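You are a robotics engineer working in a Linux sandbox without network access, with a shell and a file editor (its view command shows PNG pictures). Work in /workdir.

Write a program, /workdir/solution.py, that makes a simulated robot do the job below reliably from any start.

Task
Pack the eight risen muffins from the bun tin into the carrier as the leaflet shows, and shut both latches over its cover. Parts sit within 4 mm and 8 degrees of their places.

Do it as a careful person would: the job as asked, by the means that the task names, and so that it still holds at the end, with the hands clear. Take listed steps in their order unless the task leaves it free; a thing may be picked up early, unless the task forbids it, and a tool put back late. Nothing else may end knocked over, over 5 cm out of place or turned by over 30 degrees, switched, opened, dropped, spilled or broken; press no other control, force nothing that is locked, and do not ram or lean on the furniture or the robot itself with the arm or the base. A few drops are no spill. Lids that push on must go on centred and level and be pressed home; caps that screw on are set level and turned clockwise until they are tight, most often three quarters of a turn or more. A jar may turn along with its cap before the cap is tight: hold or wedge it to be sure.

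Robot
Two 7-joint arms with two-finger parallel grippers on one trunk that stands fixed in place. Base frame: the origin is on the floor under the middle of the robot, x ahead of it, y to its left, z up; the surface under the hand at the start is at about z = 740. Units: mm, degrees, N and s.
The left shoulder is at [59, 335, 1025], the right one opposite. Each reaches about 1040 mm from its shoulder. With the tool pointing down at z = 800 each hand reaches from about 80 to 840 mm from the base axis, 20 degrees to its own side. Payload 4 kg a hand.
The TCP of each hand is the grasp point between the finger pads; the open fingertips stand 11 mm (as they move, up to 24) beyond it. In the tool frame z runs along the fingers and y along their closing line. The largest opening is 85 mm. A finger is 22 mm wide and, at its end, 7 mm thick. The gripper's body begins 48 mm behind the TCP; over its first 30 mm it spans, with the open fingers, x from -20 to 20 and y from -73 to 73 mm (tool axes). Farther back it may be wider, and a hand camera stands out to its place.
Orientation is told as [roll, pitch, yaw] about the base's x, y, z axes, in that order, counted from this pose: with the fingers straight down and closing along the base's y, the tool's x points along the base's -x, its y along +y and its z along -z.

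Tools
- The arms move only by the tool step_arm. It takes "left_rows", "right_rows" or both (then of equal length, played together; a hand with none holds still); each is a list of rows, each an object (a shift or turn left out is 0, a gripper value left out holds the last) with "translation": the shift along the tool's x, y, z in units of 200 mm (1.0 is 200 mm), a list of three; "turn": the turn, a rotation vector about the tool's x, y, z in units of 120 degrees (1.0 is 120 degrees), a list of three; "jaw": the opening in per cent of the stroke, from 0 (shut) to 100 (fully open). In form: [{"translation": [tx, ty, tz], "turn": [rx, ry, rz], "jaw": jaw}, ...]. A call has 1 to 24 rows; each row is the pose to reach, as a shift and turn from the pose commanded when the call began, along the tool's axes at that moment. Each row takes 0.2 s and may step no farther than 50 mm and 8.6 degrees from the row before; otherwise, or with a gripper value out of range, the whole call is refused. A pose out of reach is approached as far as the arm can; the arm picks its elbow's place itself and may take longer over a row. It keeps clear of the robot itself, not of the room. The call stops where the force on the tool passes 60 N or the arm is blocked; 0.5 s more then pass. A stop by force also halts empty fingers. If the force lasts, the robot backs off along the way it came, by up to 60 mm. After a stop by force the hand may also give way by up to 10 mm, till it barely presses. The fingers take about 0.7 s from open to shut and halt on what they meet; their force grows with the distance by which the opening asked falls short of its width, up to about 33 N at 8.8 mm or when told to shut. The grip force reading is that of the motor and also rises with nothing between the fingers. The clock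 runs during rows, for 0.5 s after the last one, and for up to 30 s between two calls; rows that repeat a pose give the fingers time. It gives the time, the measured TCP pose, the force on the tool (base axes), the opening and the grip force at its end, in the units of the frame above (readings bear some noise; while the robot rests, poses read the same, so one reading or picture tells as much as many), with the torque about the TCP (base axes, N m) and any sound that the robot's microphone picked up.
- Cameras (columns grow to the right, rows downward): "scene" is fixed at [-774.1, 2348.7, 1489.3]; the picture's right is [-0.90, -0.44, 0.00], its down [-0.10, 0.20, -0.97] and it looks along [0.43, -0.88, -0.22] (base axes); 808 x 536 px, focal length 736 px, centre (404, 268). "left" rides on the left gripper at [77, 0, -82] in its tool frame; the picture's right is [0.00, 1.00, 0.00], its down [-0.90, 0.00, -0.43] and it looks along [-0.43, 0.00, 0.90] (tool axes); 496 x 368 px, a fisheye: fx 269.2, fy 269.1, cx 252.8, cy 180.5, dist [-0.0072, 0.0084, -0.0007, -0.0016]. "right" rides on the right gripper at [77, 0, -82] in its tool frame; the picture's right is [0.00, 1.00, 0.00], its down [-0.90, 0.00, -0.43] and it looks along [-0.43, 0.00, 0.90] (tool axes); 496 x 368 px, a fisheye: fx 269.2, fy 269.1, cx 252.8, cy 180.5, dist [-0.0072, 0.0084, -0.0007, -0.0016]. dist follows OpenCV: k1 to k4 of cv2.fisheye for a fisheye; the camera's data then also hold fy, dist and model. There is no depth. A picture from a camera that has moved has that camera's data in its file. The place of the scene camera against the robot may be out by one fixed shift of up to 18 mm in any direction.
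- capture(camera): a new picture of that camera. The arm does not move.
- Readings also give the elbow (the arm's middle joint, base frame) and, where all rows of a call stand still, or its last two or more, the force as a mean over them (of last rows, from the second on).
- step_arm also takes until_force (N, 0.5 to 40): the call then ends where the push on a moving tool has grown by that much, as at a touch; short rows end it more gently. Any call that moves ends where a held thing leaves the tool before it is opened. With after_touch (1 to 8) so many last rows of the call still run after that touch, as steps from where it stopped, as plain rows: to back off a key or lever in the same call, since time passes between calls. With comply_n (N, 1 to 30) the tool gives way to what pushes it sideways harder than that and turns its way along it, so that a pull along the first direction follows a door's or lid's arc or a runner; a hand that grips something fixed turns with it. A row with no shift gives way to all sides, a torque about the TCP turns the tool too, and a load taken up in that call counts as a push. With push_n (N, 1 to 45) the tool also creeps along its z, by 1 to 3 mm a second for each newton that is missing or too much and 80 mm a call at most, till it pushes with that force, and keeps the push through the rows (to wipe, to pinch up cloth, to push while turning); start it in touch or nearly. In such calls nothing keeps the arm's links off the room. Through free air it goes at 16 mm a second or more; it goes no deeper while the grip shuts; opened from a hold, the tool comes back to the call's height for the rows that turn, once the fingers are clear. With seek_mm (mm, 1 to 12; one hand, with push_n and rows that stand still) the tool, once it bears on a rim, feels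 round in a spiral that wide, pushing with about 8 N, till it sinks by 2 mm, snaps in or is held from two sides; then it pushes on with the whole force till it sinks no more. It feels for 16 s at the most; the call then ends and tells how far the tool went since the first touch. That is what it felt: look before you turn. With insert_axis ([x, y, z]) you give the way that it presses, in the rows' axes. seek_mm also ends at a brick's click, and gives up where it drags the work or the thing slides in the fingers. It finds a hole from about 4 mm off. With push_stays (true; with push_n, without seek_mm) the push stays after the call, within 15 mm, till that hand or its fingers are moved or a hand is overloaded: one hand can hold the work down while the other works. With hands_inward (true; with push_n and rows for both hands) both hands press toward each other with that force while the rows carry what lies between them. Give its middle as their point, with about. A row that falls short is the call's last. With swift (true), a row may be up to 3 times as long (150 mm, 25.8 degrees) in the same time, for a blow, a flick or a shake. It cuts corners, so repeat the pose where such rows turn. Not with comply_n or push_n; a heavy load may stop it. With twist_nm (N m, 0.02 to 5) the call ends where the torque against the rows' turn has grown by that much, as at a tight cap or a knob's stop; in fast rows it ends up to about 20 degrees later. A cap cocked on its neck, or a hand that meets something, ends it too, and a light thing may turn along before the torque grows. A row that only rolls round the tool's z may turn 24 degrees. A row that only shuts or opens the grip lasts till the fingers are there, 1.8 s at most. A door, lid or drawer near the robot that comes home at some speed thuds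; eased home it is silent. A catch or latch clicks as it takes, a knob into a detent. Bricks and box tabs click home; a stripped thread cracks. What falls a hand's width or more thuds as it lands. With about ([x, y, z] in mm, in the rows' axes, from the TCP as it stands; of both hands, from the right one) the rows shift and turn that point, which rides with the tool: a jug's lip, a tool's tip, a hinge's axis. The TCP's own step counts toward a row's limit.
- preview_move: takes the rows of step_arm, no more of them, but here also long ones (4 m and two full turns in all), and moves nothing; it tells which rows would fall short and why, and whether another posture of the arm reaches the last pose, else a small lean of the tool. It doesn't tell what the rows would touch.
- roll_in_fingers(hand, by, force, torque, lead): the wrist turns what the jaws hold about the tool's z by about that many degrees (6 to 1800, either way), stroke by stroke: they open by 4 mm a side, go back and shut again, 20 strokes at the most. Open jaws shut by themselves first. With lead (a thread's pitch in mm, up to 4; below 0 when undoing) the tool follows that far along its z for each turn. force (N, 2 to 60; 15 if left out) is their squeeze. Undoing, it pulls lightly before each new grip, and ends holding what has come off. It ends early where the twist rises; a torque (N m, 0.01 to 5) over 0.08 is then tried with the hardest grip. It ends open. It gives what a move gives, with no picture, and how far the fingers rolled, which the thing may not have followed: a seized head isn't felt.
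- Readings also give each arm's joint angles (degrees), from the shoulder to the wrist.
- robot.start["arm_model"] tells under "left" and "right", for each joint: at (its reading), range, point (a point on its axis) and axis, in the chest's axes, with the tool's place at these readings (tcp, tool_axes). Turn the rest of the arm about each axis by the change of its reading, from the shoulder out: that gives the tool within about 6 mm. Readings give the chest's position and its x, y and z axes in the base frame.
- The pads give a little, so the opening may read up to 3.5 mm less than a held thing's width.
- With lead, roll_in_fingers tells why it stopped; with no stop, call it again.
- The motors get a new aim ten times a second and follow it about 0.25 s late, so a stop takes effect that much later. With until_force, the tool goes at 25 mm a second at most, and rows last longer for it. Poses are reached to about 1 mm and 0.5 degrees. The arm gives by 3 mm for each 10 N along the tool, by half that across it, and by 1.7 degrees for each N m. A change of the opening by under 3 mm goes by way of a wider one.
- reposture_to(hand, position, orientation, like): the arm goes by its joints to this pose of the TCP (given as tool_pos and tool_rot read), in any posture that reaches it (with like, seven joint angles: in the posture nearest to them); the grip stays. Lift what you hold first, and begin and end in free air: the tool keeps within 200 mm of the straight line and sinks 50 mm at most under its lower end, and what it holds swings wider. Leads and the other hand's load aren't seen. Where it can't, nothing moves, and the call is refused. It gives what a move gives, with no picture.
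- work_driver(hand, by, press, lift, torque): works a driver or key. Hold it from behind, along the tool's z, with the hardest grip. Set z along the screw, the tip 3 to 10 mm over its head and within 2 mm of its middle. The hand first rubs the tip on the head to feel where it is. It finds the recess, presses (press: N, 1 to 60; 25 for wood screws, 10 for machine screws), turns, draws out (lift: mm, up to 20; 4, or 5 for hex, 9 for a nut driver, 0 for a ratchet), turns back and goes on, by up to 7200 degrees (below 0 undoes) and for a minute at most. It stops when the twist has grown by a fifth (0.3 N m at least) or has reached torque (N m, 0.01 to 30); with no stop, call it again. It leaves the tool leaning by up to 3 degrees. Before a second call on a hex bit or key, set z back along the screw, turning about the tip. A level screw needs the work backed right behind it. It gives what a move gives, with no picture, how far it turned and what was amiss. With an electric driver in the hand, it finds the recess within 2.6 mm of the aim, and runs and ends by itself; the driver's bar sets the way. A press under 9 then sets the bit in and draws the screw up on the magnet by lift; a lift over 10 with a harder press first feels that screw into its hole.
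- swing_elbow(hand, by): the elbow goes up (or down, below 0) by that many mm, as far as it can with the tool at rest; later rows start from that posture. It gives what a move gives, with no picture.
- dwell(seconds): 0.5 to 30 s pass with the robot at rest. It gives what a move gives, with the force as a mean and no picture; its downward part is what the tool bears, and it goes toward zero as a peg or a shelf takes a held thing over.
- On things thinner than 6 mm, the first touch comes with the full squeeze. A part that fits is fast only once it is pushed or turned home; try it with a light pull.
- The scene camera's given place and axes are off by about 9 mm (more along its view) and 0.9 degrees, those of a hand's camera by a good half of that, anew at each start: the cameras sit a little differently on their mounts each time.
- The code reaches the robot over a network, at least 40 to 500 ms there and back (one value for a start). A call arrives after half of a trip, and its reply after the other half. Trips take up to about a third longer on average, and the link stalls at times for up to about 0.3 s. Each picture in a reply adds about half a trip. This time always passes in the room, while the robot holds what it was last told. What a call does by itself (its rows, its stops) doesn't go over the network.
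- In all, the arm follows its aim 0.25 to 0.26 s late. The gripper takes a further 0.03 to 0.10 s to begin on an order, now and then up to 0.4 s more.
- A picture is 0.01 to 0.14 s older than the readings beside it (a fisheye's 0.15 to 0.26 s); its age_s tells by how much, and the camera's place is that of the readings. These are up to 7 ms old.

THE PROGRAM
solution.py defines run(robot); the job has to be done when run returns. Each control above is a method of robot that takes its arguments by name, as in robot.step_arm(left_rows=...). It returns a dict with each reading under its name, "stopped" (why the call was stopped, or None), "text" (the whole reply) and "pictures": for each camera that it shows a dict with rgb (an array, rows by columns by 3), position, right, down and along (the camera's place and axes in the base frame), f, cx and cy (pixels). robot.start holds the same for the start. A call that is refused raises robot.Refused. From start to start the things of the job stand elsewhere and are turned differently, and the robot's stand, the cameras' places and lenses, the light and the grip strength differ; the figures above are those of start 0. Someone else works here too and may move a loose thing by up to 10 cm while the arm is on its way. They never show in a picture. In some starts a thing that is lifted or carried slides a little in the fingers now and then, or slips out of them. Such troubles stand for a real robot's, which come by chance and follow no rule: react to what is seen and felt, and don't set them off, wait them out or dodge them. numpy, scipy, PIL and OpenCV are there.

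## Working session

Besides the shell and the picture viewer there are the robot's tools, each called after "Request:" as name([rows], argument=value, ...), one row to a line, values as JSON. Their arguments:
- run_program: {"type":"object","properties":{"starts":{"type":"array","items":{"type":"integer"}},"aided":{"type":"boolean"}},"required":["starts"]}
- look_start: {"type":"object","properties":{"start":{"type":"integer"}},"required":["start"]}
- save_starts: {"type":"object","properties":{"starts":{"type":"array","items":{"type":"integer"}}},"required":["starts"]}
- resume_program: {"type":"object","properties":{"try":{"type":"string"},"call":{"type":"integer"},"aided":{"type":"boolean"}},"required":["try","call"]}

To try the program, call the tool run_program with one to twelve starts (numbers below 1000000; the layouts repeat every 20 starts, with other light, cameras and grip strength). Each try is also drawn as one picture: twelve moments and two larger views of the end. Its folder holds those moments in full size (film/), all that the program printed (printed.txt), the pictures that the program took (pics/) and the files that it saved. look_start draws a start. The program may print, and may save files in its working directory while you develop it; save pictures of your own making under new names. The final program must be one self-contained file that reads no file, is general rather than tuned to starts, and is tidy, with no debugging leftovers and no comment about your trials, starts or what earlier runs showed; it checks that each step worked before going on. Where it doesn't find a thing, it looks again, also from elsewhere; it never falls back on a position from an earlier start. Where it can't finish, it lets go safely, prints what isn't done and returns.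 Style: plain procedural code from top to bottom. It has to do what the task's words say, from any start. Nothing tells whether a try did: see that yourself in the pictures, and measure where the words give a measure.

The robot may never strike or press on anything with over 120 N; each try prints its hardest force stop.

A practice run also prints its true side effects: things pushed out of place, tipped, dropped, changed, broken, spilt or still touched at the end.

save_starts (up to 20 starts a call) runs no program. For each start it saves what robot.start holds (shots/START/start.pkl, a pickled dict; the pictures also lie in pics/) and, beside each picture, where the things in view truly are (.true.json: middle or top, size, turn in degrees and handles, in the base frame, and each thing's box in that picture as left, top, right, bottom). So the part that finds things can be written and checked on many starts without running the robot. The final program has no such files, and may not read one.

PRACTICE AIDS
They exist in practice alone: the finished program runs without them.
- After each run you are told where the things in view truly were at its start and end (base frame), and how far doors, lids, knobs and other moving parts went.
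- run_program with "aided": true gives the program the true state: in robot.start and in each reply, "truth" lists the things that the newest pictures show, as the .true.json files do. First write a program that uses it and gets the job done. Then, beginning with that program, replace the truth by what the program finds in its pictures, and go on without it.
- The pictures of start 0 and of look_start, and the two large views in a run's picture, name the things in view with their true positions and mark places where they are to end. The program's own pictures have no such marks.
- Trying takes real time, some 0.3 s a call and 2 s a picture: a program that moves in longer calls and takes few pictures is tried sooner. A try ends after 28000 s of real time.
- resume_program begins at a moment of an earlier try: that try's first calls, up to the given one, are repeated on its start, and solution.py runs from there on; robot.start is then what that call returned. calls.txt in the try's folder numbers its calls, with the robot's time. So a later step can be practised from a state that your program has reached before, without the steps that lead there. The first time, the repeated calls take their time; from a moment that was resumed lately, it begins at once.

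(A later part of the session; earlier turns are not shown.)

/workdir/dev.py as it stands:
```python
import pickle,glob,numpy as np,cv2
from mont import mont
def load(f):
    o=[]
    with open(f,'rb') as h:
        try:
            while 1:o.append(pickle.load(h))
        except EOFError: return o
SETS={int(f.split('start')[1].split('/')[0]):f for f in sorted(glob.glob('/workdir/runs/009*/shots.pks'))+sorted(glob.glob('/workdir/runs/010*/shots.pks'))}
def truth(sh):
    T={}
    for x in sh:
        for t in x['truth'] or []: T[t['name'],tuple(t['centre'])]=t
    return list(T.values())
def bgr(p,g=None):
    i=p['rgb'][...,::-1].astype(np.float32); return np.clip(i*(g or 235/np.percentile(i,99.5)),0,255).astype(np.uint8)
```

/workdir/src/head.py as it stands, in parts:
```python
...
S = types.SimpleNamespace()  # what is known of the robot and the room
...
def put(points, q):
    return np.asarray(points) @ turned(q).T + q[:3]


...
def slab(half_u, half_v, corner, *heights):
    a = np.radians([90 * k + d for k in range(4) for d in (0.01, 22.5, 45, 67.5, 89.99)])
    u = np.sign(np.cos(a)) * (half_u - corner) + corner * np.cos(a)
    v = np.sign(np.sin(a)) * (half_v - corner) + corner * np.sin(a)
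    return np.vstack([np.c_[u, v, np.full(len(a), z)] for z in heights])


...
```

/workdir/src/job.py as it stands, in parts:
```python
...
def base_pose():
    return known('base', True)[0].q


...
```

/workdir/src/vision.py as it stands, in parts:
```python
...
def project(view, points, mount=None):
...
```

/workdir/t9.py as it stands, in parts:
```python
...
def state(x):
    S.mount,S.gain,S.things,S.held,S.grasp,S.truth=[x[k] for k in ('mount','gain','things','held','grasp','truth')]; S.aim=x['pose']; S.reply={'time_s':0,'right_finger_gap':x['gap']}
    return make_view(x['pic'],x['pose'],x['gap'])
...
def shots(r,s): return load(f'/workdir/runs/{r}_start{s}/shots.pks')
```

Request:
run_program(starts=[20,21,24,26,27,30,34,36,37,38])

```text
start 20: the program ran to its end; ended at 591 s after 359 calls; force stops 0; side effects: none; picture: runs/016_start20/film.png
truly, at the start (base frame, mm): carrier base middle [439.0, -152.0, 751.0], turned 81.0 degrees; flat deck middle [280.0, -431.0, 756.0], turned -91.0 degrees; legged deck middle [479.0, -392.0, 779.0], turned -86.0 degrees; small red muffin middle [297.0, 115.0, 759.0], turned -35.0 degrees; small yellow muffin middle [247.0, 286.0, 756.0], turned 131.0 degrees; small red muffin middle [271.0, -271.0, 756.0], turned 150.0 degrees; small yellow muffin middle [443.0, 115.0, 759.0], turned 106.0 degrees; small green muffin middle [604.0, 178.0, 756.0], turned -168.0 degrees; small pink muffin middle [277.0, -62.0, 756.0], turned -160.0 degrees; small green muffin middle [527.0, 59.0, 756.0], turned -77.0 degrees; small pink muffin middle [455.0, 277.0, 756.0], turned 122.0 degrees; carrier cover middle [421.0, -671.0, 801.0], turned 131.0 degrees; carrier left latch middle [421.0,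 -265.0, 755.0], turned to 65.0 degrees (shut 0.0, open 65.0); sunken muffin middle [370.0, 115.0, 755.0], turned 12.0 degrees; bun tin middle [370.0, 115.0, 748.0], turned -90.0 degrees; carrier leaflet middle [705.0, -110.0, 873.0], turned -95.0 degrees
truly, at the end (base frame, mm): carrier base middle [439.0, -149.0, 751.0], turned 81.0 degrees; flat deck middle [439.0, -150.0, 760.0], turned -9.0 degrees; legged deck middle [439.0, -150.0, 786.0], turned -9.0 degrees; small red muffin middle [472.0, -196.0, 763.0], turned -43.0 degrees; small yellow muffin middle [485.0, -118.0, 763.0], turned 78.0 degrees; small red muffin middle [406.0, -105.0, 763.0], turned 158.0 degrees; small yellow muffin middle [393.0, -182.0, 763.0], turned 97.0 degrees; small green muffin middle [472.0, -195.0, 812.0], turned 168.0 degrees; small pink muffin middle [393.0, -183.0, 812.0], turned 178.0 degrees; small green muffin middle [405.0, -104.0, 812.0], turned -69.0 degrees; small pink muffin middle [484.0, -117.0, 812.0], turned 83.0 degrees; carrier cover middle [438.0, -149.0, 817.0], turned -99.0 degrees; carrier left latch middle [423.0, -248.0, 763.0], turned to 0.1 degrees (shut 0.0, open 65.0); carrier right latch middle [454.0, -51.0, 763.0], turned to 0.0 degrees (shut 0.0, open 65.0); folded blue t-shirt middle [542.0, 521.0, 771.0], turned -89.0 degrees; folded navy t-shirt middle [545.0, 525.0, 750.0], turned -91.0 degrees
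truly, parts that move: carrier left latch turns from 0 (shut) to 65 (open) degrees: 65 at the start, 0.1 to 65 on the way, 0.1 at the end; carrier right latch turns from 0 (shut) to 65 (open) degrees: 65 at the start, 0 to 65 on the way, 0 at the end
Done: the muffins are packed and both latches are shut.

start 21: the program ran to its end; ended at 663 s after 362 calls; force stops 0; side effects: none; picture: runs/016_start21/film.png
truly, at the start (base frame, mm): carrier base middle [496.0, -193.0, 751.0], turned -174.0 degrees; flat deck middle [344.0, -443.0, 756.0], turned -89.0 degrees; legged deck middle [559.0, -439.0, 779.0], turned -84.0 degrees; small red muffin middle [317.0, -235.0, 756.0], turned -114.0 degrees; small yellow muffin middle [420.0, 138.0, 759.0], turned 40.0 degrees; small red muffin middle [493.0, -8.0, 759.0], turned 31.0 degrees; small yellow muffin middle [328.0, 254.0, 756.0], turned 82.0 degrees; small green muffin middle [347.0, 138.0, 759.0], turned -7.0 degrees; small pink muffin middle [444.0, 236.0, 756.0], turned -89.0 degrees; small green muffin middle [420.0, -8.0, 759.0], turned 125.0 degrees; small pink muffin middle [570.0, 131.0, 756.0], turned -109.0 degrees; carrier cover middle [415.0, -723.0, 801.0], turned 15.0 degrees; sunken muffin middle [420.0, 65.0, 755.0], turned 12.0 degrees; carrier right latch middle [382.0, -205.0, 755.0], turned to 65.0 degrees (shut 0.0, open 65.0); bun tin middle [420.0, 65.0, 748.0], turned -90.0 degrees; carrier left latch middle [610.0, -181.0, 755.0], turned to 65.0 degrees (shut 0.0, open 65.0)
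truly, at the end (base frame, mm): carrier base middle [496.0, -194.0, 751.0], turned -174.0 degrees; flat deck middle [496.0, -194.0, 760.0], turned -84.0 degrees; legged deck middle [497.0, -195.0, 786.0], turned -84.0 degrees; small red muffin middle [530.0, -151.0, 763.0], turned -108.0 degrees; small yellow muffin middle [452.0, -160.0, 763.0], turned 47.0 degrees; small red muffin middle [460.0, -237.0, 763.0], turned 39.0 degrees; small yellow muffin middle [540.0, -230.0, 763.0], turned 22.0 degrees; small green muffin middle [462.0, -239.0, 812.0], turned -46.0 degrees; small pink muffin middle [541.0, -230.0, 812.0], turned -128.0 degrees; small green muffin middle [532.0, -151.0, 812.0], turned 103.0 degrees; small pink muffin middle [453.0, -160.0, 812.0], turned -72.0 degrees; carrier cover middle [497.0, -194.0, 817.0], turned 6.0 degrees; carrier left latch middle [595.0, -183.0, 763.0], turned to 0.0 degrees (shut 0.0, open 65.0); carrier leaflet middle [741.0, -99.0, 873.0], turned -89.0 degrees; carrier right latch middle [382.0, -206.0, 755.0], turned to 63.9 degrees (shut 0.0, open 65.0); sunken muffin middle [420.0, 65.0, 755.0], turned 12.0 degrees
truly, parts that move: carrier right latch turns from 0 (shut) to 65 (open) degrees: 65 at the start, 63.9 to 65 on the way, 63.9 at the end; carrier left latch turns from 0 (shut) to 65 (open) degrees: 65 at the start, 0 to 65 on the way, 0 at the end
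Stopped (a latch does not shut). Not done: latches.

start 24: the program ran to its end; ended at 660 s after 337 calls; force stops 0; side effects: none; picture: runs/016_start24/film.png
truly, at the start (base frame, mm): carrier base middle [440.0, -133.0, 751.0], turned -97.0 degrees; flat deck middle [294.0, -423.0, 756.0], turned -82.0 degrees; legged deck middle [484.0, -374.0, 779.0], turned -86.0 degrees; small red muffin middle [297.0, 115.0, 759.0], turned -35.0 degrees; small yellow muffin middle [370.0, 188.0, 759.0], turned 40.0 degrees; small red muffin middle [527.0, 31.0, 756.0], turned 107.0 degrees; small yellow muffin middle [443.0, 115.0, 759.0], turned 106.0 degrees; small green muffin middle [387.0, 311.0, 756.0], turned 136.0 degrees; small pink muffin middle [276.0, 257.0, 756.0], turned -136.0 degrees; small green muffin middle [276.0, -240.0, 756.0], turned -166.0 degrees; small pink muffin middle [497.0, 251.0, 757.0], turned -133.0 degrees; carrier cover middle [354.0, -647.0, 801.0], turned 19.0 degrees; sunken muffin middle [370.0, 115.0, 755.0], turned 12.0 degrees; bun tin middle [370.0, 115.0, 748.0], turned -90.0 degrees; carrier right latch middle [426.0, -247.0, 755.0], turned to 65.0 degrees (shut 0.0, open 65.0); carrier left latch middle [454.0, -20.0, 755.0], turned to 65.0 degrees (shut 0.0, open 65.0)
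truly, at the end (base frame, mm): carrier base middle [440.0, -133.0, 751.0], turned -97.0 degrees; flat deck middle [440.0, -134.0, 760.0], turned -7.0 degrees; legged deck middle [440.0, -135.0, 786.0], turned -7.0 degrees; small red muffin middle [475.0, -178.0, 763.0], turned -42.0 degrees; small yellow muffin middle [485.0, -100.0, 763.0], turned 3.0 degrees; small red muffin middle [405.0, -91.0, 763.0], turned 115.0 degrees; small yellow muffin middle [395.0, -169.0, 763.0], turned 98.0 degrees; small green muffin middle [475.0, -178.0, 812.0], turned 98.0 degrees; small pink muffin middle [484.0, -100.0, 812.0], turned 171.0 degrees; small green muffin middle [405.0, -90.0, 812.0], turned -158.0 degrees; small pink muffin middle [395.0, -169.0, 812.0], turned -154.0 degrees; carrier cover middle [441.0, -133.0, 817.0], turned 83.0 degrees; carrier right latch middle [427.0, -232.0, 763.0], turned to 0.1 degrees (shut 0.0, open 65.0); carrier left latch middle [453.0, -35.0, 763.0], turned to 0.0 degrees (shut 0.0, open 65.0); carrier leaflet middle [706.0, -164.0, 873.0], turned -88.0 degrees; folded blue t-shirt middle [542.0, 521.0, 771.0], turned -89.0 degrees
truly, parts that move: carrier right latch turns from 0 (shut) to 65 (open) degrees: 65 at the start, 0.1 to 65 on the way, 0.1 at the end; carrier left latch turns from 0 (shut) to 65 (open) degrees: 65 at the start, 0 to 65 on the way, 0 at the end
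Done: the muffins are packed and both latches are shut.

start 26: the program ran to its end; ended at 540 s after 305 calls; force stops 0; side effects: none; picture: runs/016_start26/film.png
truly, at the start (base frame, mm): carrier base middle [451.0, -197.0, 751.0], turned -2.0 degrees; flat deck middle [289.0, -470.0, 756.0], turned -101.0 degrees; legged deck middle [491.0, -443.0, 779.0], turned -90.0 degrees; small red muffin middle [539.0, 105.0, 756.0], turned 141.0 degrees; small yellow muffin middle [542.0, 9.0, 756.0], turned 159.0 degrees; small red muffin middle [443.0, -8.0, 759.0], turned 31.0 degrees; small yellow muffin middle [443.0, 65.0, 759.0], turned 106.0 degrees; small green muffin middle [358.0, 230.0, 756.0], turned -81.0 degrees; small pink muffin middle [297.0, -8.0, 759.0], turned 78.0 degrees; small green muffin middle [370.0, -8.0, 759.0], turned 125.0 degrees; small pink muffin middle [264.0, -98.0, 756.0], turned -127.0 degrees; carrier cover middle [365.0, -704.0, 801.0], turned -112.0 degrees; sunken muffin middle [370.0, 65.0, 755.0], turned 12.0 degrees; bun tin middle [370.0, 65.0, 748.0], turned -90.0 degrees; carrier right latch middle [566.0, -201.0, 755.0], turned to 65.0 degrees (shut 0.0, open 65.0); carrier leaflet middle [705.0, -153.0, 873.0], turned -91.0 degrees
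truly, at the end (base frame, mm): carrier base middle [453.0, -196.0, 751.0], turned -2.0 degrees; flat deck middle [452.0, -195.0, 760.0], turned -92.0 degrees; legged deck middle [452.0, -194.0, 786.0], turned -91.0 degrees; small red muffin middle [413.0, -233.0, 763.0], turned 110.0 degrees; small yellow muffin middle [414.0, -154.0, 763.0], turned 143.0 degrees; small red muffin middle [493.0, -156.0, 763.0], turned 30.0 degrees; small yellow muffin middle [490.0, -235.0, 763.0], turned 104.0 degrees; small green muffin middle [412.0, -234.0, 812.0], turned -126.0 degrees; small pink muffin middle [490.0, -236.0, 812.0], turned 77.0 degrees; small green muffin middle [493.0, -156.0, 812.0], turned 94.0 degrees; small pink muffin middle [413.0, -153.0, 812.0], turned -145.0 degrees; carrier cover middle [453.0, -196.0, 817.0], turned -2.0 degrees; carrier left latch middle [354.0, -193.0, 763.0], turned to 0.1 degrees (shut 0.0, open 65.0); carrier right latch middle [552.0, -199.0, 763.0], turned to 0.0 degrees (shut 0.0, open 65.0); sunken muffin middle [370.0, 65.0, 755.0], turned 12.0 degrees; bun tin middle [370.0, 65.0, 748.0], turned -90.0 degrees
truly, parts that move: carrier right latch turns from 0 (shut) to 65 (open) degrees: 65 at the start, 0 to 65 on the way, 0 at the end; carrier left latch turns from 0 (shut) to 65 (open) degrees: 65 at the start, 0.1 to 65 on the way, 0.1 at the end
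Done: the muffins are packed and both latches are shut.

start 27: the program ran to its end; ended at 743 s after 426 calls; force stops 0; side effects: none; picture: runs/016_start27/film.png
truly, at the start (base frame, mm): carrier base middle [349.0, -271.0, 751.0], turned 18.0 degrees; flat deck middle [311.0, -511.0, 756.0], turned -92.0 degrees; legged deck middle [488.0, -504.0, 779.0], turned -93.0 degrees; small red muffin middle [483.0, 184.0, 756.0], turned -83.0 degrees; small yellow muffin middle [535.0, -46.0, 756.0], turned 79.0 degrees; small red muffin middle [443.0, -58.0, 759.0], turned 31.0 degrees; small yellow muffin middle [403.0, 208.0, 756.0], turned -176.0 degrees; small green muffin middle [311.0, 167.0, 756.0], turned 60.0 degrees; small pink muffin middle [297.0, -58.0, 759.0], turned 78.0 degrees; small green muffin middle [370.0, -58.0, 759.0], turned 125.0 degrees; small pink muffin middle [638.0, 17.0, 756.0], turned 7.0 degrees; carrier cover middle [417.0, -746.0, 801.0], turned 114.0 degrees; carrier right latch middle [458.0, -236.0, 755.0], turned to 65.0 degrees (shut 0.0, open 65.0); carrier leaflet middle [712.0, -377.0, 873.0], turned -89.0 degrees; sunken muffin middle [370.0, 15.0, 755.0], turned 12.0 degrees; bun tin middle [370.0, 15.0, 748.0], turned -90.0 degrees
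truly, at the end (base frame, mm): carrier base middle [354.0, -269.0, 751.0], turned 18.0 degrees; flat deck middle [353.0, -269.0, 760.0], turned -72.0 degrees; legged deck middle [353.0, -270.0, 786.0], turned -72.0 degrees; small red muffin middle [327.0, -319.0, 763.0], turned -141.0 degrees; small yellow muffin middle [303.0, -245.0, 763.0], turned 81.0 degrees; small red muffin middle [378.0, -219.0, 763.0], turned 49.0 degrees; small yellow muffin middle [403.0, -295.0, 763.0], turned 141.0 degrees; small green muffin middle [327.0, -320.0, 812.0], turned 8.0 degrees; small pink muffin middle [302.0, -245.0, 812.0], turned 96.0 degrees; small green muffin middle [378.0, -219.0, 812.0], turned 97.0 degrees; small pink muffin middle [402.0, -296.0, 812.0], turned -20.0 degrees; carrier cover middle [354.0, -269.0, 817.0], turned -162.0 degrees; carrier right latch middle [448.0, -239.0, 763.0], turned to -0.0 degrees (shut 0.0, open 65.0); carrier left latch middle [259.0, -300.0, 763.0], turned to -0.0 degrees (shut 0.0, open 65.0); carrier leaflet middle [712.0, -377.0, 873.0], turned -89.0 degrees; sunken muffin middle [370.0, 15.0, 755.0], turned 12.0 degrees
truly, parts that move: carrier right latch turns from 0 (shut) to 65 (open) degrees: 65 at the start, 0 to 65 on the way, -0 at the end; carrier left latch turns from 0 (shut) to 65 (open) degrees: 65 at the start, -0 to 65 on the way, -0 at the end
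Stopped (a latch does not shut). Not done: latches.

start 30: the program ran to its end; ended at 603 s after 300 calls; force stops 0; side effects: none; picture: runs/016_start30/film.png
truly, at the start (base frame, mm): carrier base middle [369.0, -121.0, 751.0], turned 93.0 degrees; flat deck middle [345.0, -379.0, 756.0], turned -87.0 degrees; legged deck middle [540.0, -382.0, 779.0], turned 95.0 degrees; small red muffin middle [312.0, 283.0, 756.0], turned 17.0 degrees; small yellow muffin middle [413.0, 283.0, 756.0], turned 122.0 degrees; small red muffin middle [635.0, 66.0, 756.0], turned -27.0 degrees; small yellow muffin middle [593.0, -94.0, 756.0], turned 8.0 degrees; small green muffin middle [587.0, 204.0, 756.0], turned -164.0 degrees; small pink muffin middle [347.0, 42.0, 759.0], turned 78.0 degrees; small green muffin middle [420.0, 42.0, 759.0], turned 125.0 degrees; small pink muffin middle [503.0, 298.0, 756.0], turned -69.0 degrees; carrier cover middle [492.0, -655.0, 801.0], turned 44.0 degrees; carrier left latch middle [374.0, -236.0, 755.0], turned to 65.0 degrees (shut 0.0, open 65.0); carrier leaflet middle [757.0, -218.0, 873.0], turned -93.0 degrees; sunken muffin middle [420.0, 115.0, 755.0], turned 12.0 degrees; bun tin middle [420.0, 115.0, 748.0], turned -90.0 degrees
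truly, at the end (base frame, mm): carrier base middle [369.0, -120.0, 751.0], turned 93.0 degrees; flat deck middle [369.0, -121.0, 760.0], turned 3.0 degrees; legged deck middle [368.0, -121.0, 786.0], turned -177.0 degrees; small red muffin middle [411.0, -159.0, 763.0], turned -25.0 degrees; small yellow muffin middle [407.0, -79.0, 763.0], turned 95.0 degrees; small red muffin middle [327.0, -83.0, 763.0], turned -23.0 degrees; small yellow muffin middle [331.0, -162.0, 763.0], turned 12.0 degrees; small green muffin middle [410.0, -159.0, 812.0], turned -161.0 degrees; small pink muffin middle [330.0, -162.0, 812.0], turned -9.0 degrees; small green muffin middle [327.0, -83.0, 812.0], turned 112.0 degrees; small pink muffin middle [406.0, -80.0, 812.0], turned -96.0 degrees; carrier cover middle [369.0, -121.0, 817.0], turned 93.0 degrees; carrier left latch middle [374.0, -220.0, 763.0], turned to 0.1 degrees (shut 0.0, open 65.0); carrier right latch middle [364.0, -21.0, 763.0], turned to 0.0 degrees (shut 0.0, open 65.0)
truly, parts that move: carrier left latch turns from 0 (shut) to 65 (open) degrees: 65 at the start, 0.1 to 65 on the way, 0.1 at the end; carrier right latch turns from 0 (shut) to 65 (open) degrees: 59.6 at the start, 0 to 59.8 on the way, 0 at the end
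Done: the muffins are packed and both latches are shut.

start 34: the program ran to its end; ended at 556 s after 336 calls; force stops 0; side effects: none; picture: runs/016_start34/film.png
truly, at the start (base frame, mm): carrier base middle [408.0, -246.0, 751.0], turned -87.0 degrees; flat deck middle [341.0, -489.0, 756.0], turned -91.0 degrees; legged deck middle [533.0, -486.0, 779.0], turned -95.0 degrees; small red muffin middle [412.0, 207.0, 756.0], turned 104.0 degrees; small yellow muffin middle [420.0, 88.0, 759.0], turned 40.0 degrees; small red muffin middle [598.0, 38.0, 756.0], turned -59.0 degrees; small yellow muffin middle [493.0, 15.0, 759.0], turned 106.0 degrees; small green muffin middle [347.0, 88.0, 759.0], turned -7.0 degrees; small pink muffin middle [576.0, -91.0, 756.0], turned -103.0 degrees; small green muffin middle [420.0, -58.0, 759.0], turned 125.0 degrees; small pink muffin middle [582.0, 182.0, 756.0], turned 136.0 degrees; carrier cover middle [458.0, -732.0, 801.0], turned 58.0 degrees; carrier right latch middle [413.0, -361.0, 755.0], turned to 65.0 degrees (shut 0.0, open 65.0); sunken muffin middle [420.0, 15.0, 755.0], turned 12.0 degrees; bun tin middle [420.0, 15.0, 748.0], turned -90.0 degrees; carrier left latch middle [402.0, -132.0, 755.0], turned to 65.0 degrees (shut 0.0, open 65.0)
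truly, at the end (base frame, mm): carrier base middle [406.0, -247.0, 751.0], turned -87.0 degrees; flat deck middle [405.0, -247.0, 760.0], turned -87.0 degrees; legged deck middle [405.0, -247.0, 786.0], turned -87.0 degrees; small red muffin middle [446.0, -285.0, 763.0], turned 60.0 degrees; small yellow muffin middle [442.0, -205.0, 763.0], turned 39.0 degrees; small red muffin middle [363.0, -209.0, 763.0], turned -72.0 degrees; small yellow muffin middle [367.0, -288.0, 763.0], turned 106.0 degrees; small green muffin middle [447.0, -285.0, 812.0], turned -49.0 degrees; small pink muffin middle [367.0, -289.0, 812.0], turned -85.0 degrees; small green muffin middle [363.0, -209.0, 812.0], turned 113.0 degrees; small pink muffin middle [442.0, -205.0, 812.0], turned 127.0 degrees; carrier cover middle [406.0, -248.0, 817.0], turned 93.0 degrees; carrier right latch middle [411.0, -347.0, 763.0], turned to 0.1 degrees (shut 0.0, open 65.0); carrier left latch middle [401.0, -148.0, 763.0], turned to 0.0 degrees (shut 0.0, open 65.0)
truly, parts that move: carrier right latch turns from 0 (shut) to 65 (open) degrees: 65 at the start, 0.1 to 65 on the way, 0.1 at the end; carrier left latch turns from 0 (shut) to 65 (open) degrees: 65 at the start, 0 to 65 on the way, 0 at the end
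Done: the muffins are packed and both latches are shut.

start 36: the program ran to its end; ended at 635 s after 306 calls; force stops 0; side effects: none; picture: runs/016_start36/film.png
truly, at the start (base frame, mm): carrier base middle [456.0, -141.0, 751.0], turned 179.0 degrees; flat deck middle [280.0, -365.0, 756.0], turned -90.0 degrees; legged deck middle [478.0, -355.0, 779.0], turned -90.0 degrees; small red muffin middle [541.0, 72.0, 756.0], turned -107.0 degrees; small yellow muffin middle [370.0, 238.0, 759.0], turned 40.0 degrees; small red muffin middle [450.0, 12.0, 756.0], turned -26.0 degrees; small yellow muffin middle [272.0, -63.0, 756.0], turned 0.0 degrees; small green muffin middle [523.0, 163.0, 756.0], turned 6.0 degrees; small pink muffin middle [269.0, 24.0, 756.0], turned 107.0 degrees; small green muffin middle [326.0, 348.0, 756.0], turned 69.0 degrees; small pink muffin middle [509.0, 323.0, 756.0], turned 25.0 degrees; carrier cover middle [400.0, -598.0, 801.0], turned 31.0 degrees; sunken muffin middle [370.0, 165.0, 755.0], turned 12.0 degrees; bun tin middle [370.0, 165.0, 748.0], turned -90.0 degrees; carrier left latch middle [570.0, -142.0, 755.0], turned to 65.0 degrees (shut 0.0, open 65.0); carrier leaflet middle [718.0, -160.0, 873.0], turned -93.0 degrees
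truly, at the end (base frame, mm): carrier base middle [458.0, -141.0, 751.0], turned 179.0 degrees; flat deck middle [458.0, -142.0, 760.0], turned -91.0 degrees; legged deck middle [459.0, -142.0, 786.0], turned -91.0 degrees; small red muffin middle [418.0, -181.0, 763.0], turned -123.0 degrees; small yellow muffin middle [498.0, -182.0, 763.0], turned -6.0 degrees; small red muffin middle [499.0, -103.0, 763.0], turned -56.0 degrees; small yellow muffin middle [419.0, -101.0, 763.0], turned -15.0 degrees; small green muffin middle [499.0, -103.0, 812.0], turned 35.0 degrees; small pink muffin middle [419.0, -103.0, 812.0], turned 78.0 degrees; small green muffin middle [419.0, -182.0, 812.0], turned 28.0 degrees; small pink muffin middle [498.0, -181.0, 812.0], turned -19.0 degrees; carrier cover middle [458.0, -141.0, 817.0], turned 0.0 degrees; carrier right latch middle [359.0, -140.0, 763.0], turned to 0.1 degrees (shut 0.0, open 65.0); carrier left latch middle [558.0, -142.0, 763.0], turned to 0.0 degrees (shut 0.0, open 65.0); folded blue t-shirt middle [542.0, 571.0, 771.0], turned -89.0 degrees; folded navy t-shirt middle [545.0, 575.0, 750.0], turned -91.0 degrees
truly, parts that move: carrier left latch turns from 0 (shut) to 65 (open) degrees: 65 at the start, 0 to 65 on the way, 0 at the end; carrier right latch turns from 0 (shut) to 65 (open) degrees: 65 at the start, 0.1 to 65 on the way, 0.1 at the end
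Done: the muffins are packed and both latches are shut.

start 37: the program ran to its end; ended at 522 s after 301 calls; force stops 0; side effects: none; picture: runs/016_start37/film.png
truly, at the start (base frame, mm): carrier base middle [520.0, -137.0, 751.0], turned 96.0 degrees; flat deck middle [352.0, -377.0, 756.0], turned -93.0 degrees; legged deck middle [544.0, -354.0, 779.0], turned -85.0 degrees; small red muffin middle [560.0, 47.0, 756.0], turned 65.0 degrees; small yellow muffin middle [420.0, 238.0, 759.0], turned 40.0 degrees; small red muffin middle [324.0, -39.0, 756.0], turned -12.0 degrees; small yellow muffin middle [576.0, 157.0, 756.0], turned 76.0 degrees; small green muffin middle [426.0, 349.0, 756.0], turned 144.0 degrees; small pink muffin middle [360.0, -140.0, 756.0], turned -113.0 degrees; small green muffin middle [420.0, 92.0, 759.0], turned 125.0 degrees; small pink muffin middle [493.0, 238.0, 759.0], turned -54.0 degrees; carrier cover middle [486.0, -598.0, 801.0], turned -177.0 degrees; carrier left latch middle [532.0, -251.0, 755.0], turned to 65.0 degrees (shut 0.0, open 65.0); carrier leaflet middle [750.0, -188.0, 873.0], turned -90.0 degrees; carrier right latch middle [507.0, -23.0, 755.0], turned to 65.0 degrees (shut 0.0, open 65.0); sunken muffin middle [420.0, 165.0, 755.0], turned 12.0 degrees
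truly, at the end (base frame, mm): carrier base middle [519.0, -134.0, 751.0], turned 96.0 degrees; flat deck middle [519.0, -133.0, 760.0], turned -84.0 degrees; legged deck middle [518.0, -133.0, 786.0], turned -84.0 degrees; small red muffin middle [476.0, -98.0, 763.0], turned -5.0 degrees; small yellow muffin middle [554.0, -88.0, 763.0], turned 46.0 degrees; small red muffin middle [563.0, -168.0, 763.0], turned -35.0 degrees; small yellow muffin middle [483.0, -175.0, 763.0], turned 98.0 degrees; small green muffin middle [561.0, -169.0, 812.0], turned 107.0 degrees; small pink muffin middle [483.0, -177.0, 812.0], turned -121.0 degrees; small green muffin middle [474.0, -98.0, 812.0], turned 102.0 degrees; small pink muffin middle [553.0, -90.0, 812.0], turned -76.0 degrees; carrier cover middle [518.0, -135.0, 817.0], turned -84.0 degrees; carrier left latch middle [530.0, -233.0, 763.0], turned to 0.1 degrees (shut 0.0, open 65.0); carrier leaflet middle [750.0, -188.0, 873.0], turned -90.0 degrees; carrier right latch middle [509.0, -35.0, 763.0], turned to 0.0 degrees (shut 0.0, open 65.0); folded blue t-shirt middle [592.0, 571.0, 771.0], turned -89.0 degrees
truly, parts that move: carrier left latch turns from 0 (shut) to 65 (open) degrees: 65 at the start, 0.1 to 65 on the way, 0.1 at the end; carrier right latch turns from 0 (shut) to 65 (open) degrees: 65 at the start, 0 to 65 on the way, 0 at the end
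Done: the muffins are packed and both latches are shut.

start 38: the program ran to its end; ended at 575 s after 336 calls; force stops 0; side effects: none; picture: runs/016_start38/film.png
truly, at the start (base frame, mm): carrier base middle [391.0, -266.0, 751.0], turned -163.0 degrees; flat deck middle [349.0, -489.0, 756.0], turned -95.0 degrees; legged deck middle [543.0, -486.0, 779.0], turned -87.0 degrees; small red muffin middle [347.0, 15.0, 759.0], turned -35.0 degrees; small yellow muffin middle [589.0, -52.0, 756.0], turned 120.0 degrees; small red muffin middle [581.0, 58.0, 756.0], turned -82.0 degrees; small yellow muffin middle [296.0, 195.0, 756.0], turned 44.0 degrees; small green muffin middle [347.0, 88.0, 759.0], turned -7.0 degrees; small pink muffin middle [588.0, -274.0, 756.0], turned 54.0 degrees; small green muffin middle [420.0, -58.0, 759.0], turned 125.0 degrees; small pink muffin middle [550.0, 198.0, 756.0], turned 149.0 degrees; carrier cover middle [441.0, -706.0, 801.0], turned 97.0 degrees; carrier left latch middle [500.0, -233.0, 755.0], turned to 65.0 degrees (shut 0.0, open 65.0); carrier leaflet middle [767.0, -266.0, 873.0], turned -84.0 degrees; sunken muffin middle [420.0, 15.0, 755.0], turned 12.0 degrees; bun tin middle [420.0, 15.0, 748.0], turned -90.0 degrees
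truly, at the end (base frame, mm): carrier base middle [391.0, -266.0, 751.0], turned -163.0 degrees; flat deck middle [392.0, -265.0, 760.0], turned -73.0 degrees; legged deck middle [392.0, -265.0, 786.0], turned -73.0 degrees; small red muffin middle [417.0, -215.0, 763.0], turned -17.0 degrees; small yellow muffin middle [342.0, -239.0, 763.0], turned 122.0 degrees; small red muffin middle [364.0, -315.0, 763.0], turned -126.0 degrees; small yellow muffin middle [441.0, -293.0, 763.0], turned -15.0 degrees; small green muffin middle [366.0, -315.0, 812.0], turned -45.0 degrees; small pink muffin middle [343.0, -238.0, 812.0], turned 73.0 degrees; small green muffin middle [418.0, -215.0, 812.0], turned 113.0 degrees; small pink muffin middle [440.0, -291.0, 812.0], turned 140.0 degrees; carrier cover middle [391.0, -265.0, 817.0], turned -163.0 degrees; carrier right latch middle [296.0, -295.0, 763.0], turned to 0.1 degrees (shut 0.0, open 65.0); carrier left latch middle [486.0, -237.0, 763.0], turned to 0.0 degrees (shut 0.0, open 65.0)
truly, parts that move: carrier left latch turns from 0 (shut) to 65 (open) degrees: 65 at the start, 0 to 65 on the way, 0 at the end; carrier right latch turns from 0 (shut) to 65 (open) degrees: 65 at the start, 0.1 to 65 on the way, 0.1 at the end
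Done: the muffins are packed and both latches are shut.
```

```bash
cd /workdir; cp solution.py sol_016.py; for s in 21 27; do echo "== $s"; grep -a -E 'latch|stop|straighten|not there|refind|rejects|error' runs/016_start$s/log.txt | cut -c1-200 | head -30; done; for s in 20 24 26 30 34 36 37 38; do echo "== $s"; grep -a -E 'stop|not there|refind|rejects|error|False' runs/016_start$s/log.txt | cut -c1-200 | head; grep -a 'latch' runs/016_start$s/log.txt | cut -c8- | tr '\n' '|' | sed -E 's/ +/ /g; s/latch //g; s/start \[[^]]*\]/s/g'; echo; done
```

```text
== 21
 449.0 #65 latch 1 [-10.   5.   6.   4.]
 459.7 #66 latch white 1 1.0
 469.2 #66 latch start [-0.4 -0.   3.1 -0.1  0.   0.1] [-1.2, 0.3, 0.2]
 483.9 #68 latch -1 [ 0.  0.  6. 11.]
 494.2 #69 latch white -1 1.0
 502.9 #69 latch start [ 2.  -0.5 13.5 -0.1  0.1 -0. ] [-0.8, 0.2, 2.0]
 516.4 #71 latch 1 [-10.   5.   6.   4.]
 536.8 #71 latch start [-1.6 -0.1  1.2  0.   0.  -0.3] [-0.3, -0.4, 0.8]
 542.1 #71 latch end 10 True [1.5, 0.2, -0.3]
 557.2 #73 latch -1 [ 0.  0.  6. 11.]
 575.9 #73 latch start [ 1.8 -2.1 13.5  0.   0.1 -0.1] [1.0, -0.4, 1.5]
 586.6 #74 latch white 1 0.0
 594.1 #76 latch -1 [ 0.  0.  6. 11.]
 612.8 #76 latch start [-0.  -1.1 13.1  0.1 -0.2  0. ] [0.5, 0.3, -0.1]
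 623.6 #77 latch white 1 0.0
 631.0 #79 latch -1 [ 0.  0.  6. 11.]
 650.2 #79 latch start [-0.9 -0.2 10.5 -0.2  0.1  0. ] [0.0, 1.1, -0.1]
 661.1 #80 latch white 1 0.0
== 27
 221.2 #31 straighten [ 50.   0.  22. 139.   6.  29. -20. 217.] [-13.   2. -41. 138.  10.  29. -24. 221.]
 405.7 #63 refind [ 348.5 -271.1  746.7   18.     0.     0. ] 0.53
 508.2 #79 latch 1 [   0.    0. -162.   11.]
 513.7 #80 latch white 1 1.0
 522.5 #80 latch start [ 0.7  0.4 -0.7  0.   0.1  0.1] [-0.1, 1.0, 0.6]
 527.6 #80 latch end 10 True [1.0, 0.7, -0.4]
 537.5 #82 latch -1 [  50.   20. -342.    4.]
 550.2 #83 latch white -1 1.0
 559.3 #83 latch start [-0.3 -0.7 -0.3 -0.2 -0.1  0. ] [-0.5, -0.2, 0.2]
 563.5 #83 latch end 14 True [-0.6, 0.4, 0.0]
 577.9 #84 latch white 1 0.0
 582.0 #85 latch white -1 0.8753255
 589.4 #87 latch -1 [  50.   20. -342.    4.]
 611.1 #87 latch start [ 0.3 -1.2  0.2  0.   0.  -0.1] [0.4, -0.9, -0.2]
 620.8 #87 latch end -2 False [-2.3, -1.4, 0.9]
 635.5 #88 latch white 1 0.0
 642.0 #90 latch -1 [  50.   20. -342.    4.]
 663.7 #90 latch start [-0.2 -0.  -0.4 -0.2 -0.1  0.2] [0.6, 0.7, 0.5]
 673.5 #90 latch end -2 False [-3.0, -0.9, 1.7]
 688.1 #91 latch white 1 0.0
 694.6 #93 latch -1 [  50.   20. -342.    4.]
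 716.5 #93 latch start [-0.5  0.5  1.1  0.1 -0.1 -0.1] [0.5, 0.7, 0.2]
 726.3 #93 latch end -2 False [-1.8, -0.9, 0.6]
 740.8 #94 latch white 1 0.0
== 20
 318.8 #49 inspect legged deck [-0.8 -0.9 -1.6 -0.1 -1.9  0.2] 0.68 False
#81 1 [ 0. 0. -98. 4.]|#82 white 1 1.0|#82 s [-0.2, -0.7, 0.0]|#82 end 10 True [0.3, -0.7, 0.0]|#84 -1 [ 0. 0. -278. 11.]|#85 white -1 1.0|#85 s [0.5, -0.1, 0.0]|#85 end 10 True [0.2, 0.1, -0.4]|#86 white 1 0.0|#87 white -1 0.0|
== 24
#75 1 [ 0. 0. -97. 4.]|#76 white 1 1.0|#76 s [0.1, 0.1, -0.5]|#76 end 8 True [-0.3, 0.2, 0.5]|#78 -1 [ 0. 0. -278. 11.]|#79 white -1 1.0|#79 s [0.1, 0.3, 0.1]|#79 end 10 True [-0.2, -0.4, 0.2]|#80 white 1 0.0|#81 white -1 0.0|
== 26
#65 1 [10. 10. -2. 11.]|#66 white 1 1.0|#66 s [0.2, -0.1, 0.1]|#66 end 10 True [0.7, 0.7, -0.2]|#68 -1 [ 0. 0. -2. 11.]|#69 white -1 1.0|#69 s [0.7, 0.2, 1.1]|#69 end 10 True [-0.5, -0.3, 0.3]|#70 white 1 0.0|#71 white -1 0.0|
== 30
#65 1 [ 0. 0. -87. 4.]|#66 white 1 1.0|#66 s [1.3, -1.4, 0.4]|#66 end 14 True [0.1, 0.0, 0.9]|#68 -1 [ 0. 0. -267. 11.]|#69 white -1 1.0|#69 s [-0.4, -0.1, -0.4]|#69 end 10 True [0.4, 0.8, -0.1]|#70 white 1 0.33287466|#71 white -1 0.0|
== 34
 384.1 #59 stop stopped in row 8 (right hand): the held thing left the tool; the commanded pose is now the measured one [ 458.7 -712.   979.3    0.1    0.3 -119.6] [-51.8, 37.0, -14.8, 67.7, 8.8, 76.4
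 397.3 #61 inspect rejects cover [ 411.9 -169.9  748.9   12.4    0.     0. ] 0.04
 397.3 #61 inspect rejects cover [ 448.7 -324.4  751.6    3.2    0.     0. ] 0.17
#75 1 [ 0. 0. -87. 4.]|#76 white 1 1.0|#76 s [0.1, -0.3, -1.1]|#76 end 8 True [0.1, -0.6, 0.3]|#78 -1 [ 0. 0. -267. 11.]|#79 white -1 1.0|#79 s [0.0, 0.4, -0.3]|#79 end 10 True [0.3, 0.0, 0.4]|#80 white 1 0.0|#81 white -1 0.0|
== 36
#65 1 [ 0. 15. -0. 11.]|#66 white 1 1.0|#66 s [-0.4, -0.9, 1.1]|#66 end 10 True [0.0, 0.8, -0.5]|#68 -1 [ 0. 0. -0. 11.]|#69 white -1 1.0|#69 s [0.0, -0.9, -0.1]|#69 end 10 True [-0.1, -0.1, 0.3]|#70 white 1 0.0|#71 white -1 0.0|
== 37
#65 1 [ 0. 0. -84. 11.]|#66 white 1 1.0|#66 s [-0.7, 0.1, -0.2]|#66 end 14 True [0.2, 0.0, 0.2]|#68 -1 [ 0. 0. -264. 11.]|#69 white -1 1.0|#69 s [0.2, 0.0, -0.2]|#69 end 8 True [0.3, -0.2, 0.7]|#70 white 1 0.0|#71 white -1 0.0|
== 38
#75 1 [ 0. 0. -163. 11.]|#76 white 1 1.0|#76 s [0.2, 0.5, -1.2]|#76 end 10 True [-1.0, -0.2, -0.9]|#78 -1 [ 40. 15. -343. 7.]|#79 white -1 1.0|#79 s [0.3, 0.1, -1.2]|#79 end 14 True [0.4, 0.1, -0.2]|#80 white 1 0.0|#81 white -1 0.0|
```

```bash
cd /workdir && for s in 24 38 27 20; do echo "== $s"; grep -a -E 'pick|touch|things|refind' runs/016_start$s/log.txt | awk '{printf "%s %s %s|", $2,$3,($3=="things"?"":$4)}'; echo; done; awk '$1>375 && $1<450' runs/016_start27/log.txt | cut -c1-150
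```

```text
== 24
#5 things |#9 things |#11 pick flat|#19 things |#21 pick flat|#23 touch flat|#27 pick yellow|#29 touch yellow|#31 pick yellow|#33 touch yellow|#35 pick red|#37 touch red|#39 pick red|#41 touch red|#45 pick legged|#47 touch legged|#51 pick pink|#53 touch pink|#55 pick pink|#57 touch pink|#59 pick green|#61 touch green|#63 pick green|#65 touch green|#69 pick cover|#71 touch cover|
== 38
#5 things |#9 things |#11 pick flat|#13 touch flat|#17 pick yellow|#19 touch yellow|#21 pick yellow|#23 touch yellow|#25 pick red|#27 touch red|#29 pick red|#31 touch red|#35 pick legged|#37 touch legged|#41 pick pink|#43 touch pink|#45 pick pink|#53 things |#55 pick pink|#57 touch pink|#59 pick green|#61 touch green|#63 pick green|#65 touch green|#69 pick cover|#71 touch cover|
== 27
#5 things |#9 things |#11 pick flat|#13 touch flat|#17 pick yellow|#19 touch yellow|#21 pick yellow|#23 touch yellow|#25 pick red|#27 touch red|#29 pick red|#31 touch red|#35 pick legged|#37 touch legged|#41 pick pink|#43 touch pink|#45 pick pink|#47 touch pink|#49 pick green|#51 touch green|#53 pick green|#55 touch green|#59 pick cover|#63 refind [|#71 things |#73 pick cover|#75 touch cover|
== 20
#5 things |#9 things |#11 pick flat|#13 touch flat|#17 pick yellow|#19 touch yellow|#21 pick yellow|#23 touch yellow|#25 pick red|#27 touch red|#29 pick red|#31 touch red|#35 pick legged|#43 things |#45 pick legged|#47 touch legged|#51 pick legged|#53 touch legged|#57 pick pink|#59 touch pink|#61 pick pink|#63 touch pink|#65 pick green|#67 touch green|#69 pick green|#71 touch green|#75 pick cover|#77 touch cover|
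 376.0 #57 track legged deck [ 0.   0.6 -0.1] 0.98
 376.0 #57 inspect pink [-0.6 -0.8 -1.8  0.   0.   0. ] 0.92 True
 376.0 #57 inspect pink [-0.1 -1.1 -1.   0.   0.   0. ] 0.92 True
 376.0 #57 inspect green [-0.1  0.7 -1.   0.   0.   0. ] 0.94 True
 376.0 #57 inspect green [-0.1 -0.3  0.5  0.   0.   0. ] 0.88 True
 384.1 #59 pick cover (0, -246) [ 1.4 -5.4  0.  -0.6  0.   0. ] 0.85
 394.3 #60 grasp [ 0.2 -0.1 -0.3] [0. 0. 0.] 0.93
 394.3 #60   muffins show [1.0, 0.99, 0.75, 0.99]
 394.3 #60 track legged deck [ 0.1 -0.1 -0.1] 0.90
 399.9 #61 grasp [ 0.7  0.1 -1.1] [0. 0. 0.] 0.88
 399.9 #61   muffins show [1.0, 0.87, 0.43, 0.87]
 399.9 #61 track legged deck [-0.2 -0.4 -0. ] 0.37
 405.7 #63   muffins show [0.0, 1.0, 1.0, 0.0]
 405.7 #63   muffins show [1.0, 0.0, 0.0, 1.0]
 405.7 #63 refind [ 348.5 -271.1  746.7   18.     0.     0. ] 0.53
 405.7 #63   muffins show [0.0, 1.0, 1.0, 0.0]
 405.7 #63   muffins show [1.0, 0.0, 0.0, 1.0]
 429.9 #65 track legged deck [-0.4 -0.3  0. ] 0.98
```

```bash
cd /workdir && cat > t11.py <<'E'
exec(open('t9.py').read())
X=shots('016',21)
for i in (9,15,33,39,57,63,65,66,68,69,71,73,76):
    v=state(X[i]); print(i,[(t.name,t.q[[0,1,3]]) for t in S.things if t.name in('base','legged deck','flat deck')],X[i]['mount'].round(2).tolist() if i==15 else '')
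ims=[]
def mark(v,side):
    im=cv2.resize(bgr(v),None,fx=1.4,fy=1.4,interpolation=cv2.INTER_CUBIC)
    pts=np.array([(side*u,w,7+(u-100)*.47) for u in (116,131) for w in (-20,20)]); pts=np.vstack([pts,slab(94.8,94.8,20,0)])
    for p in project(v,put(pts,base_pose())): cv2.circle(im,tuple((p*1.4+.2).round().astype(int)),1,(0,0,255),-1)
    return im
ims.append(mark(state(X[69]),-1)); ims.append(mark(state(X[68]),-1))
X=shots('016',27); ims.append(mark(state(X[85]),-1)); ims.append(mark(state(X[83]),-1))
cv2.imwrite('v/a.png',np.vstack([np.hstack(ims[:2]),np.hstack(ims[2:])]))
E
python t11.py
```

```text
9 [('flat deck', array([ 346., -438.,    0.])), ('legged deck', array([ 556., -432.,    6.]))] 
15 [('base', array([ 496.3, -193.7,    6.5])), ('legged deck', array([ 559., -438.,    6.])), ('flat deck', array([ 496.6, -194.8,    6.4]))] [2.52, -5.87, -4.67, 0.35, -0.45, 0.22]
33 [('base', array([ 496.2, -193.4,    6.3])), ('legged deck', array([ 559., -438.,    6.])), ('flat deck', array([ 495.3, -194.6,    6.3]))] 
39 [('base', array([ 496.7, -193.9,    6.5])), ('flat deck', array([ 495.8, -195. ,    6.5])), ('legged deck', array([ 494.8, -193.8,    6.6]))] 
57 [('base', array([ 498.8, -194. ,    6.5])), ('flat deck', array([ 498. , -195.2,    6.5])), ('legged deck', array([ 496.6, -194.6,    6.8]))] 
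63 [('base', array([ 499.4, -194.3,    6.4])), ('flat deck', array([ 498.6, -195.5,    6.4])), ('legged deck', array([ 497.2, -194.9,    6.7]))] 
65 [('base', array([ 499.1, -194.3,    6.3])), ('flat deck', array([ 498.2, -195.5,    6.4])), ('legged deck', array([ 496.9, -195. ,    6.6]))] 
66 [('base', array([ 499.3, -194.2,    6.4])), ('flat deck', array([ 498.4, -195.4,    6.4])), ('legged deck', array([ 497.1, -194.9,    6.7]))] 
68 [('base', array([ 499.3, -194.2,    6.4])), ('flat deck', array([ 498.4, -195.4,    6.4])), ('legged deck', array([ 497.1, -194.9,    6.7]))] 
69 [('base', array([ 499.3, -194.2,    6.4])), ('flat deck', array([ 498.4, -195.4,    6.5])), ('legged deck', array([ 497.1, -194.8,    6.7]))] 
71 [('base', array([ 499.3, -194.2,    6.4])), ('flat deck', array([ 498.4, -195.4,    6.5])), ('legged deck', array([ 497.1, -194.8,    6.7]))] 
73 [('base', array([ 499.4, -194. ,    6.4])), ('flat deck', array([ 498.5, -195.2,    6.4])), ('legged deck', array([ 497.2, -194.7,    6.7]))] 
76 [('base', array([ 499.2, -194.2,    6.4])), ('flat deck', array([ 498.4, -195.4,    6.4])), ('legged deck', array([ 497. , -194.8,    6.7]))] 
```

View /workdir/v/a.png

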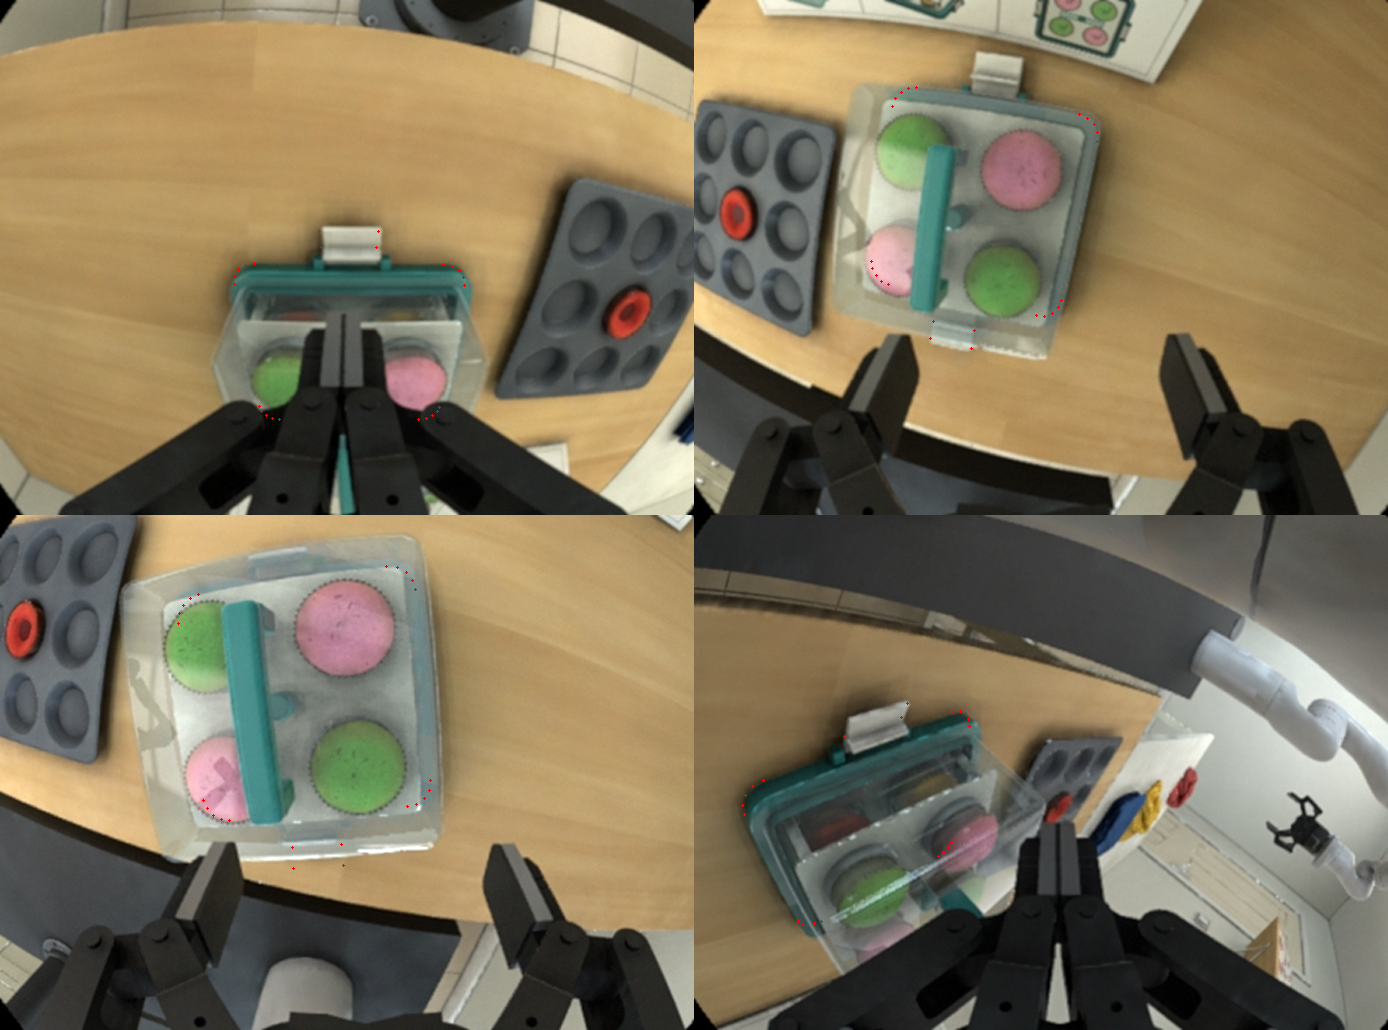

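```bash
cd /workdir && for sp in 24:11:21 38:45:55 20:35:53; do IFS=: read s a b <<< "$sp"; echo "== $s"; awk -v a=$a -v b=$b '{n=substr($2,2)+0} n>=a && n<=b' runs/016_start$s/log.txt | cut -c1-130; done; head -5 runs/016_start24/calls.txt | cut -c1-200;  awk '{print}' runs/016_start24/calls.txt | grep -n '' | sed -n 52,72p | cut -c1-160
```

```text
== 24
  88.0 #11 pick flat deck (-5, -170) [-1.   0.1 -0.  -1.4 -0.1  0.1] 0.54
 107.6 #13 track base [ 0.   0.1 -0. ] 0.91
 146.8 #19 things base(440,-133) leaf(610,-165) tin(370,115) flat(298,-357) legg(484,-375) cove(355,-645) yell(445,114) yell(373,1
 159.7 #21 pick flat deck (-5, -173) [-2.3  1.2  0.   0.3  0.   0. ] 0.92
== 38
 297.8 #45 pick pink (10, -90) [ 3.3 -0.3 -0.7  0.   0.   0. ] 0.50
 317.1 #47 track legged deck [ 0.2  0.1 -0.1] 0.98
 317.1 #47 inspect pink [ 0.1 -0.3 -3.1  0.   0.   0. ] 0.89 True
 349.7 #53 things base(390,-265) flat(391,-265) yell(440,-292) yell(341,-238) red(416,-215) red(364,-314) legg(391,-265) pink(342,
 365.1 #55 pick pink (10, -105) [0.4 0.3 0.  0.  0.  0. ] 1.00
== 20
 230.5 #35 pick legged deck (0, -173) [ 0.9 -1.6  0.2 -0.8  0.2 -0.2] 0.53
 245.8 #37 track base [-0.2 -0.   0. ] 0.79
 279.0 #43 things base(439,-151) flat(440,-152) yell(485,-119) yell(392,-185) red(472,-197) red(405,-107) leaf(610,-90) tin(370,11
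 289.7 #45 pick legged deck (0, -170) [ 0.8 -0.4  0.   0.2  0.   0. ] 0.97
 298.9 #46 grasp [ 0.3 -0.2  0.7] [-0.   0.2  0.1] 0.90
 298.9 #46 track base [-0.3 -0.8 -0.3] 0.82
 302.9 #47 grasp [-0.3 -0.1 -0.1] [0.  0.  0.1] 0.92
 302.9 #47 track base [-0.2 -0.2  0.1] 0.89
 307.2 #47 touch legged deck [-0.5  0.6 -0.  -0.1  0.1 -0.2] [0.3, -0.1, -0.2]
 318.8 #49 track base [-0.6  1.6  0. ] 0.65
 318.8 #49 inspect legged deck [-0.8 -0.9 -1.6 -0.1 -1.9  0.2] 0.68 False
 325.8 #51 pick legged deck (0, -98) [ 0.5 -0.2  1.5 -0.1  2.1 -0.2] 0.90
 333.1 #52 grasp [ 0.   0.2 -0. ] [ 0.   0.  -0.1] 0.90
 333.1 #52 track base [ 0.4 -1.2 -0.2] 0.88
 337.0 #53 grasp [-0.2  0.2 -0.3] [-0.  -0.1 -0.1] 0.93
 337.0 #53 track base [ 0.1 -0.4  0. ] 0.88
 341.0 #53 touch legged deck [ 0.8  0.7  0.6  0.  -0.2 -0.2] [-0.1, 0.3, 0.4]
1 3.6 s step_arm
2 6.2 s step_arm
3 9.5 s step_arm
4 11.6 s reposture_to
5 12.0 s capture
52:52 116.6 s capture
53:53 119.8 s step_arm
54:54 123.1 s reposture_to
55:55 123.5 s capture
56:56 126.9 s step_arm
57:57 129.0 s reposture_to
58:58 129.4 s capture
59:59 132.8 s step_arm
60:60 134.7 s reposture_to
61:61 135.1 s capture
62:62 138.4 s step_arm
63:63 142.1 s reposture_to
64:64 142.5 s capture
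65:65 145.3 s step_arm
66:66 146.8 s reposture_to
67:67 147.2 s capture
68:68 155.3 s step_arm
69:69 157.1 s reposture_to
70:70 157.4 s capture
71:71 159.7 s step_arm
72:72 160.1 s capture
```

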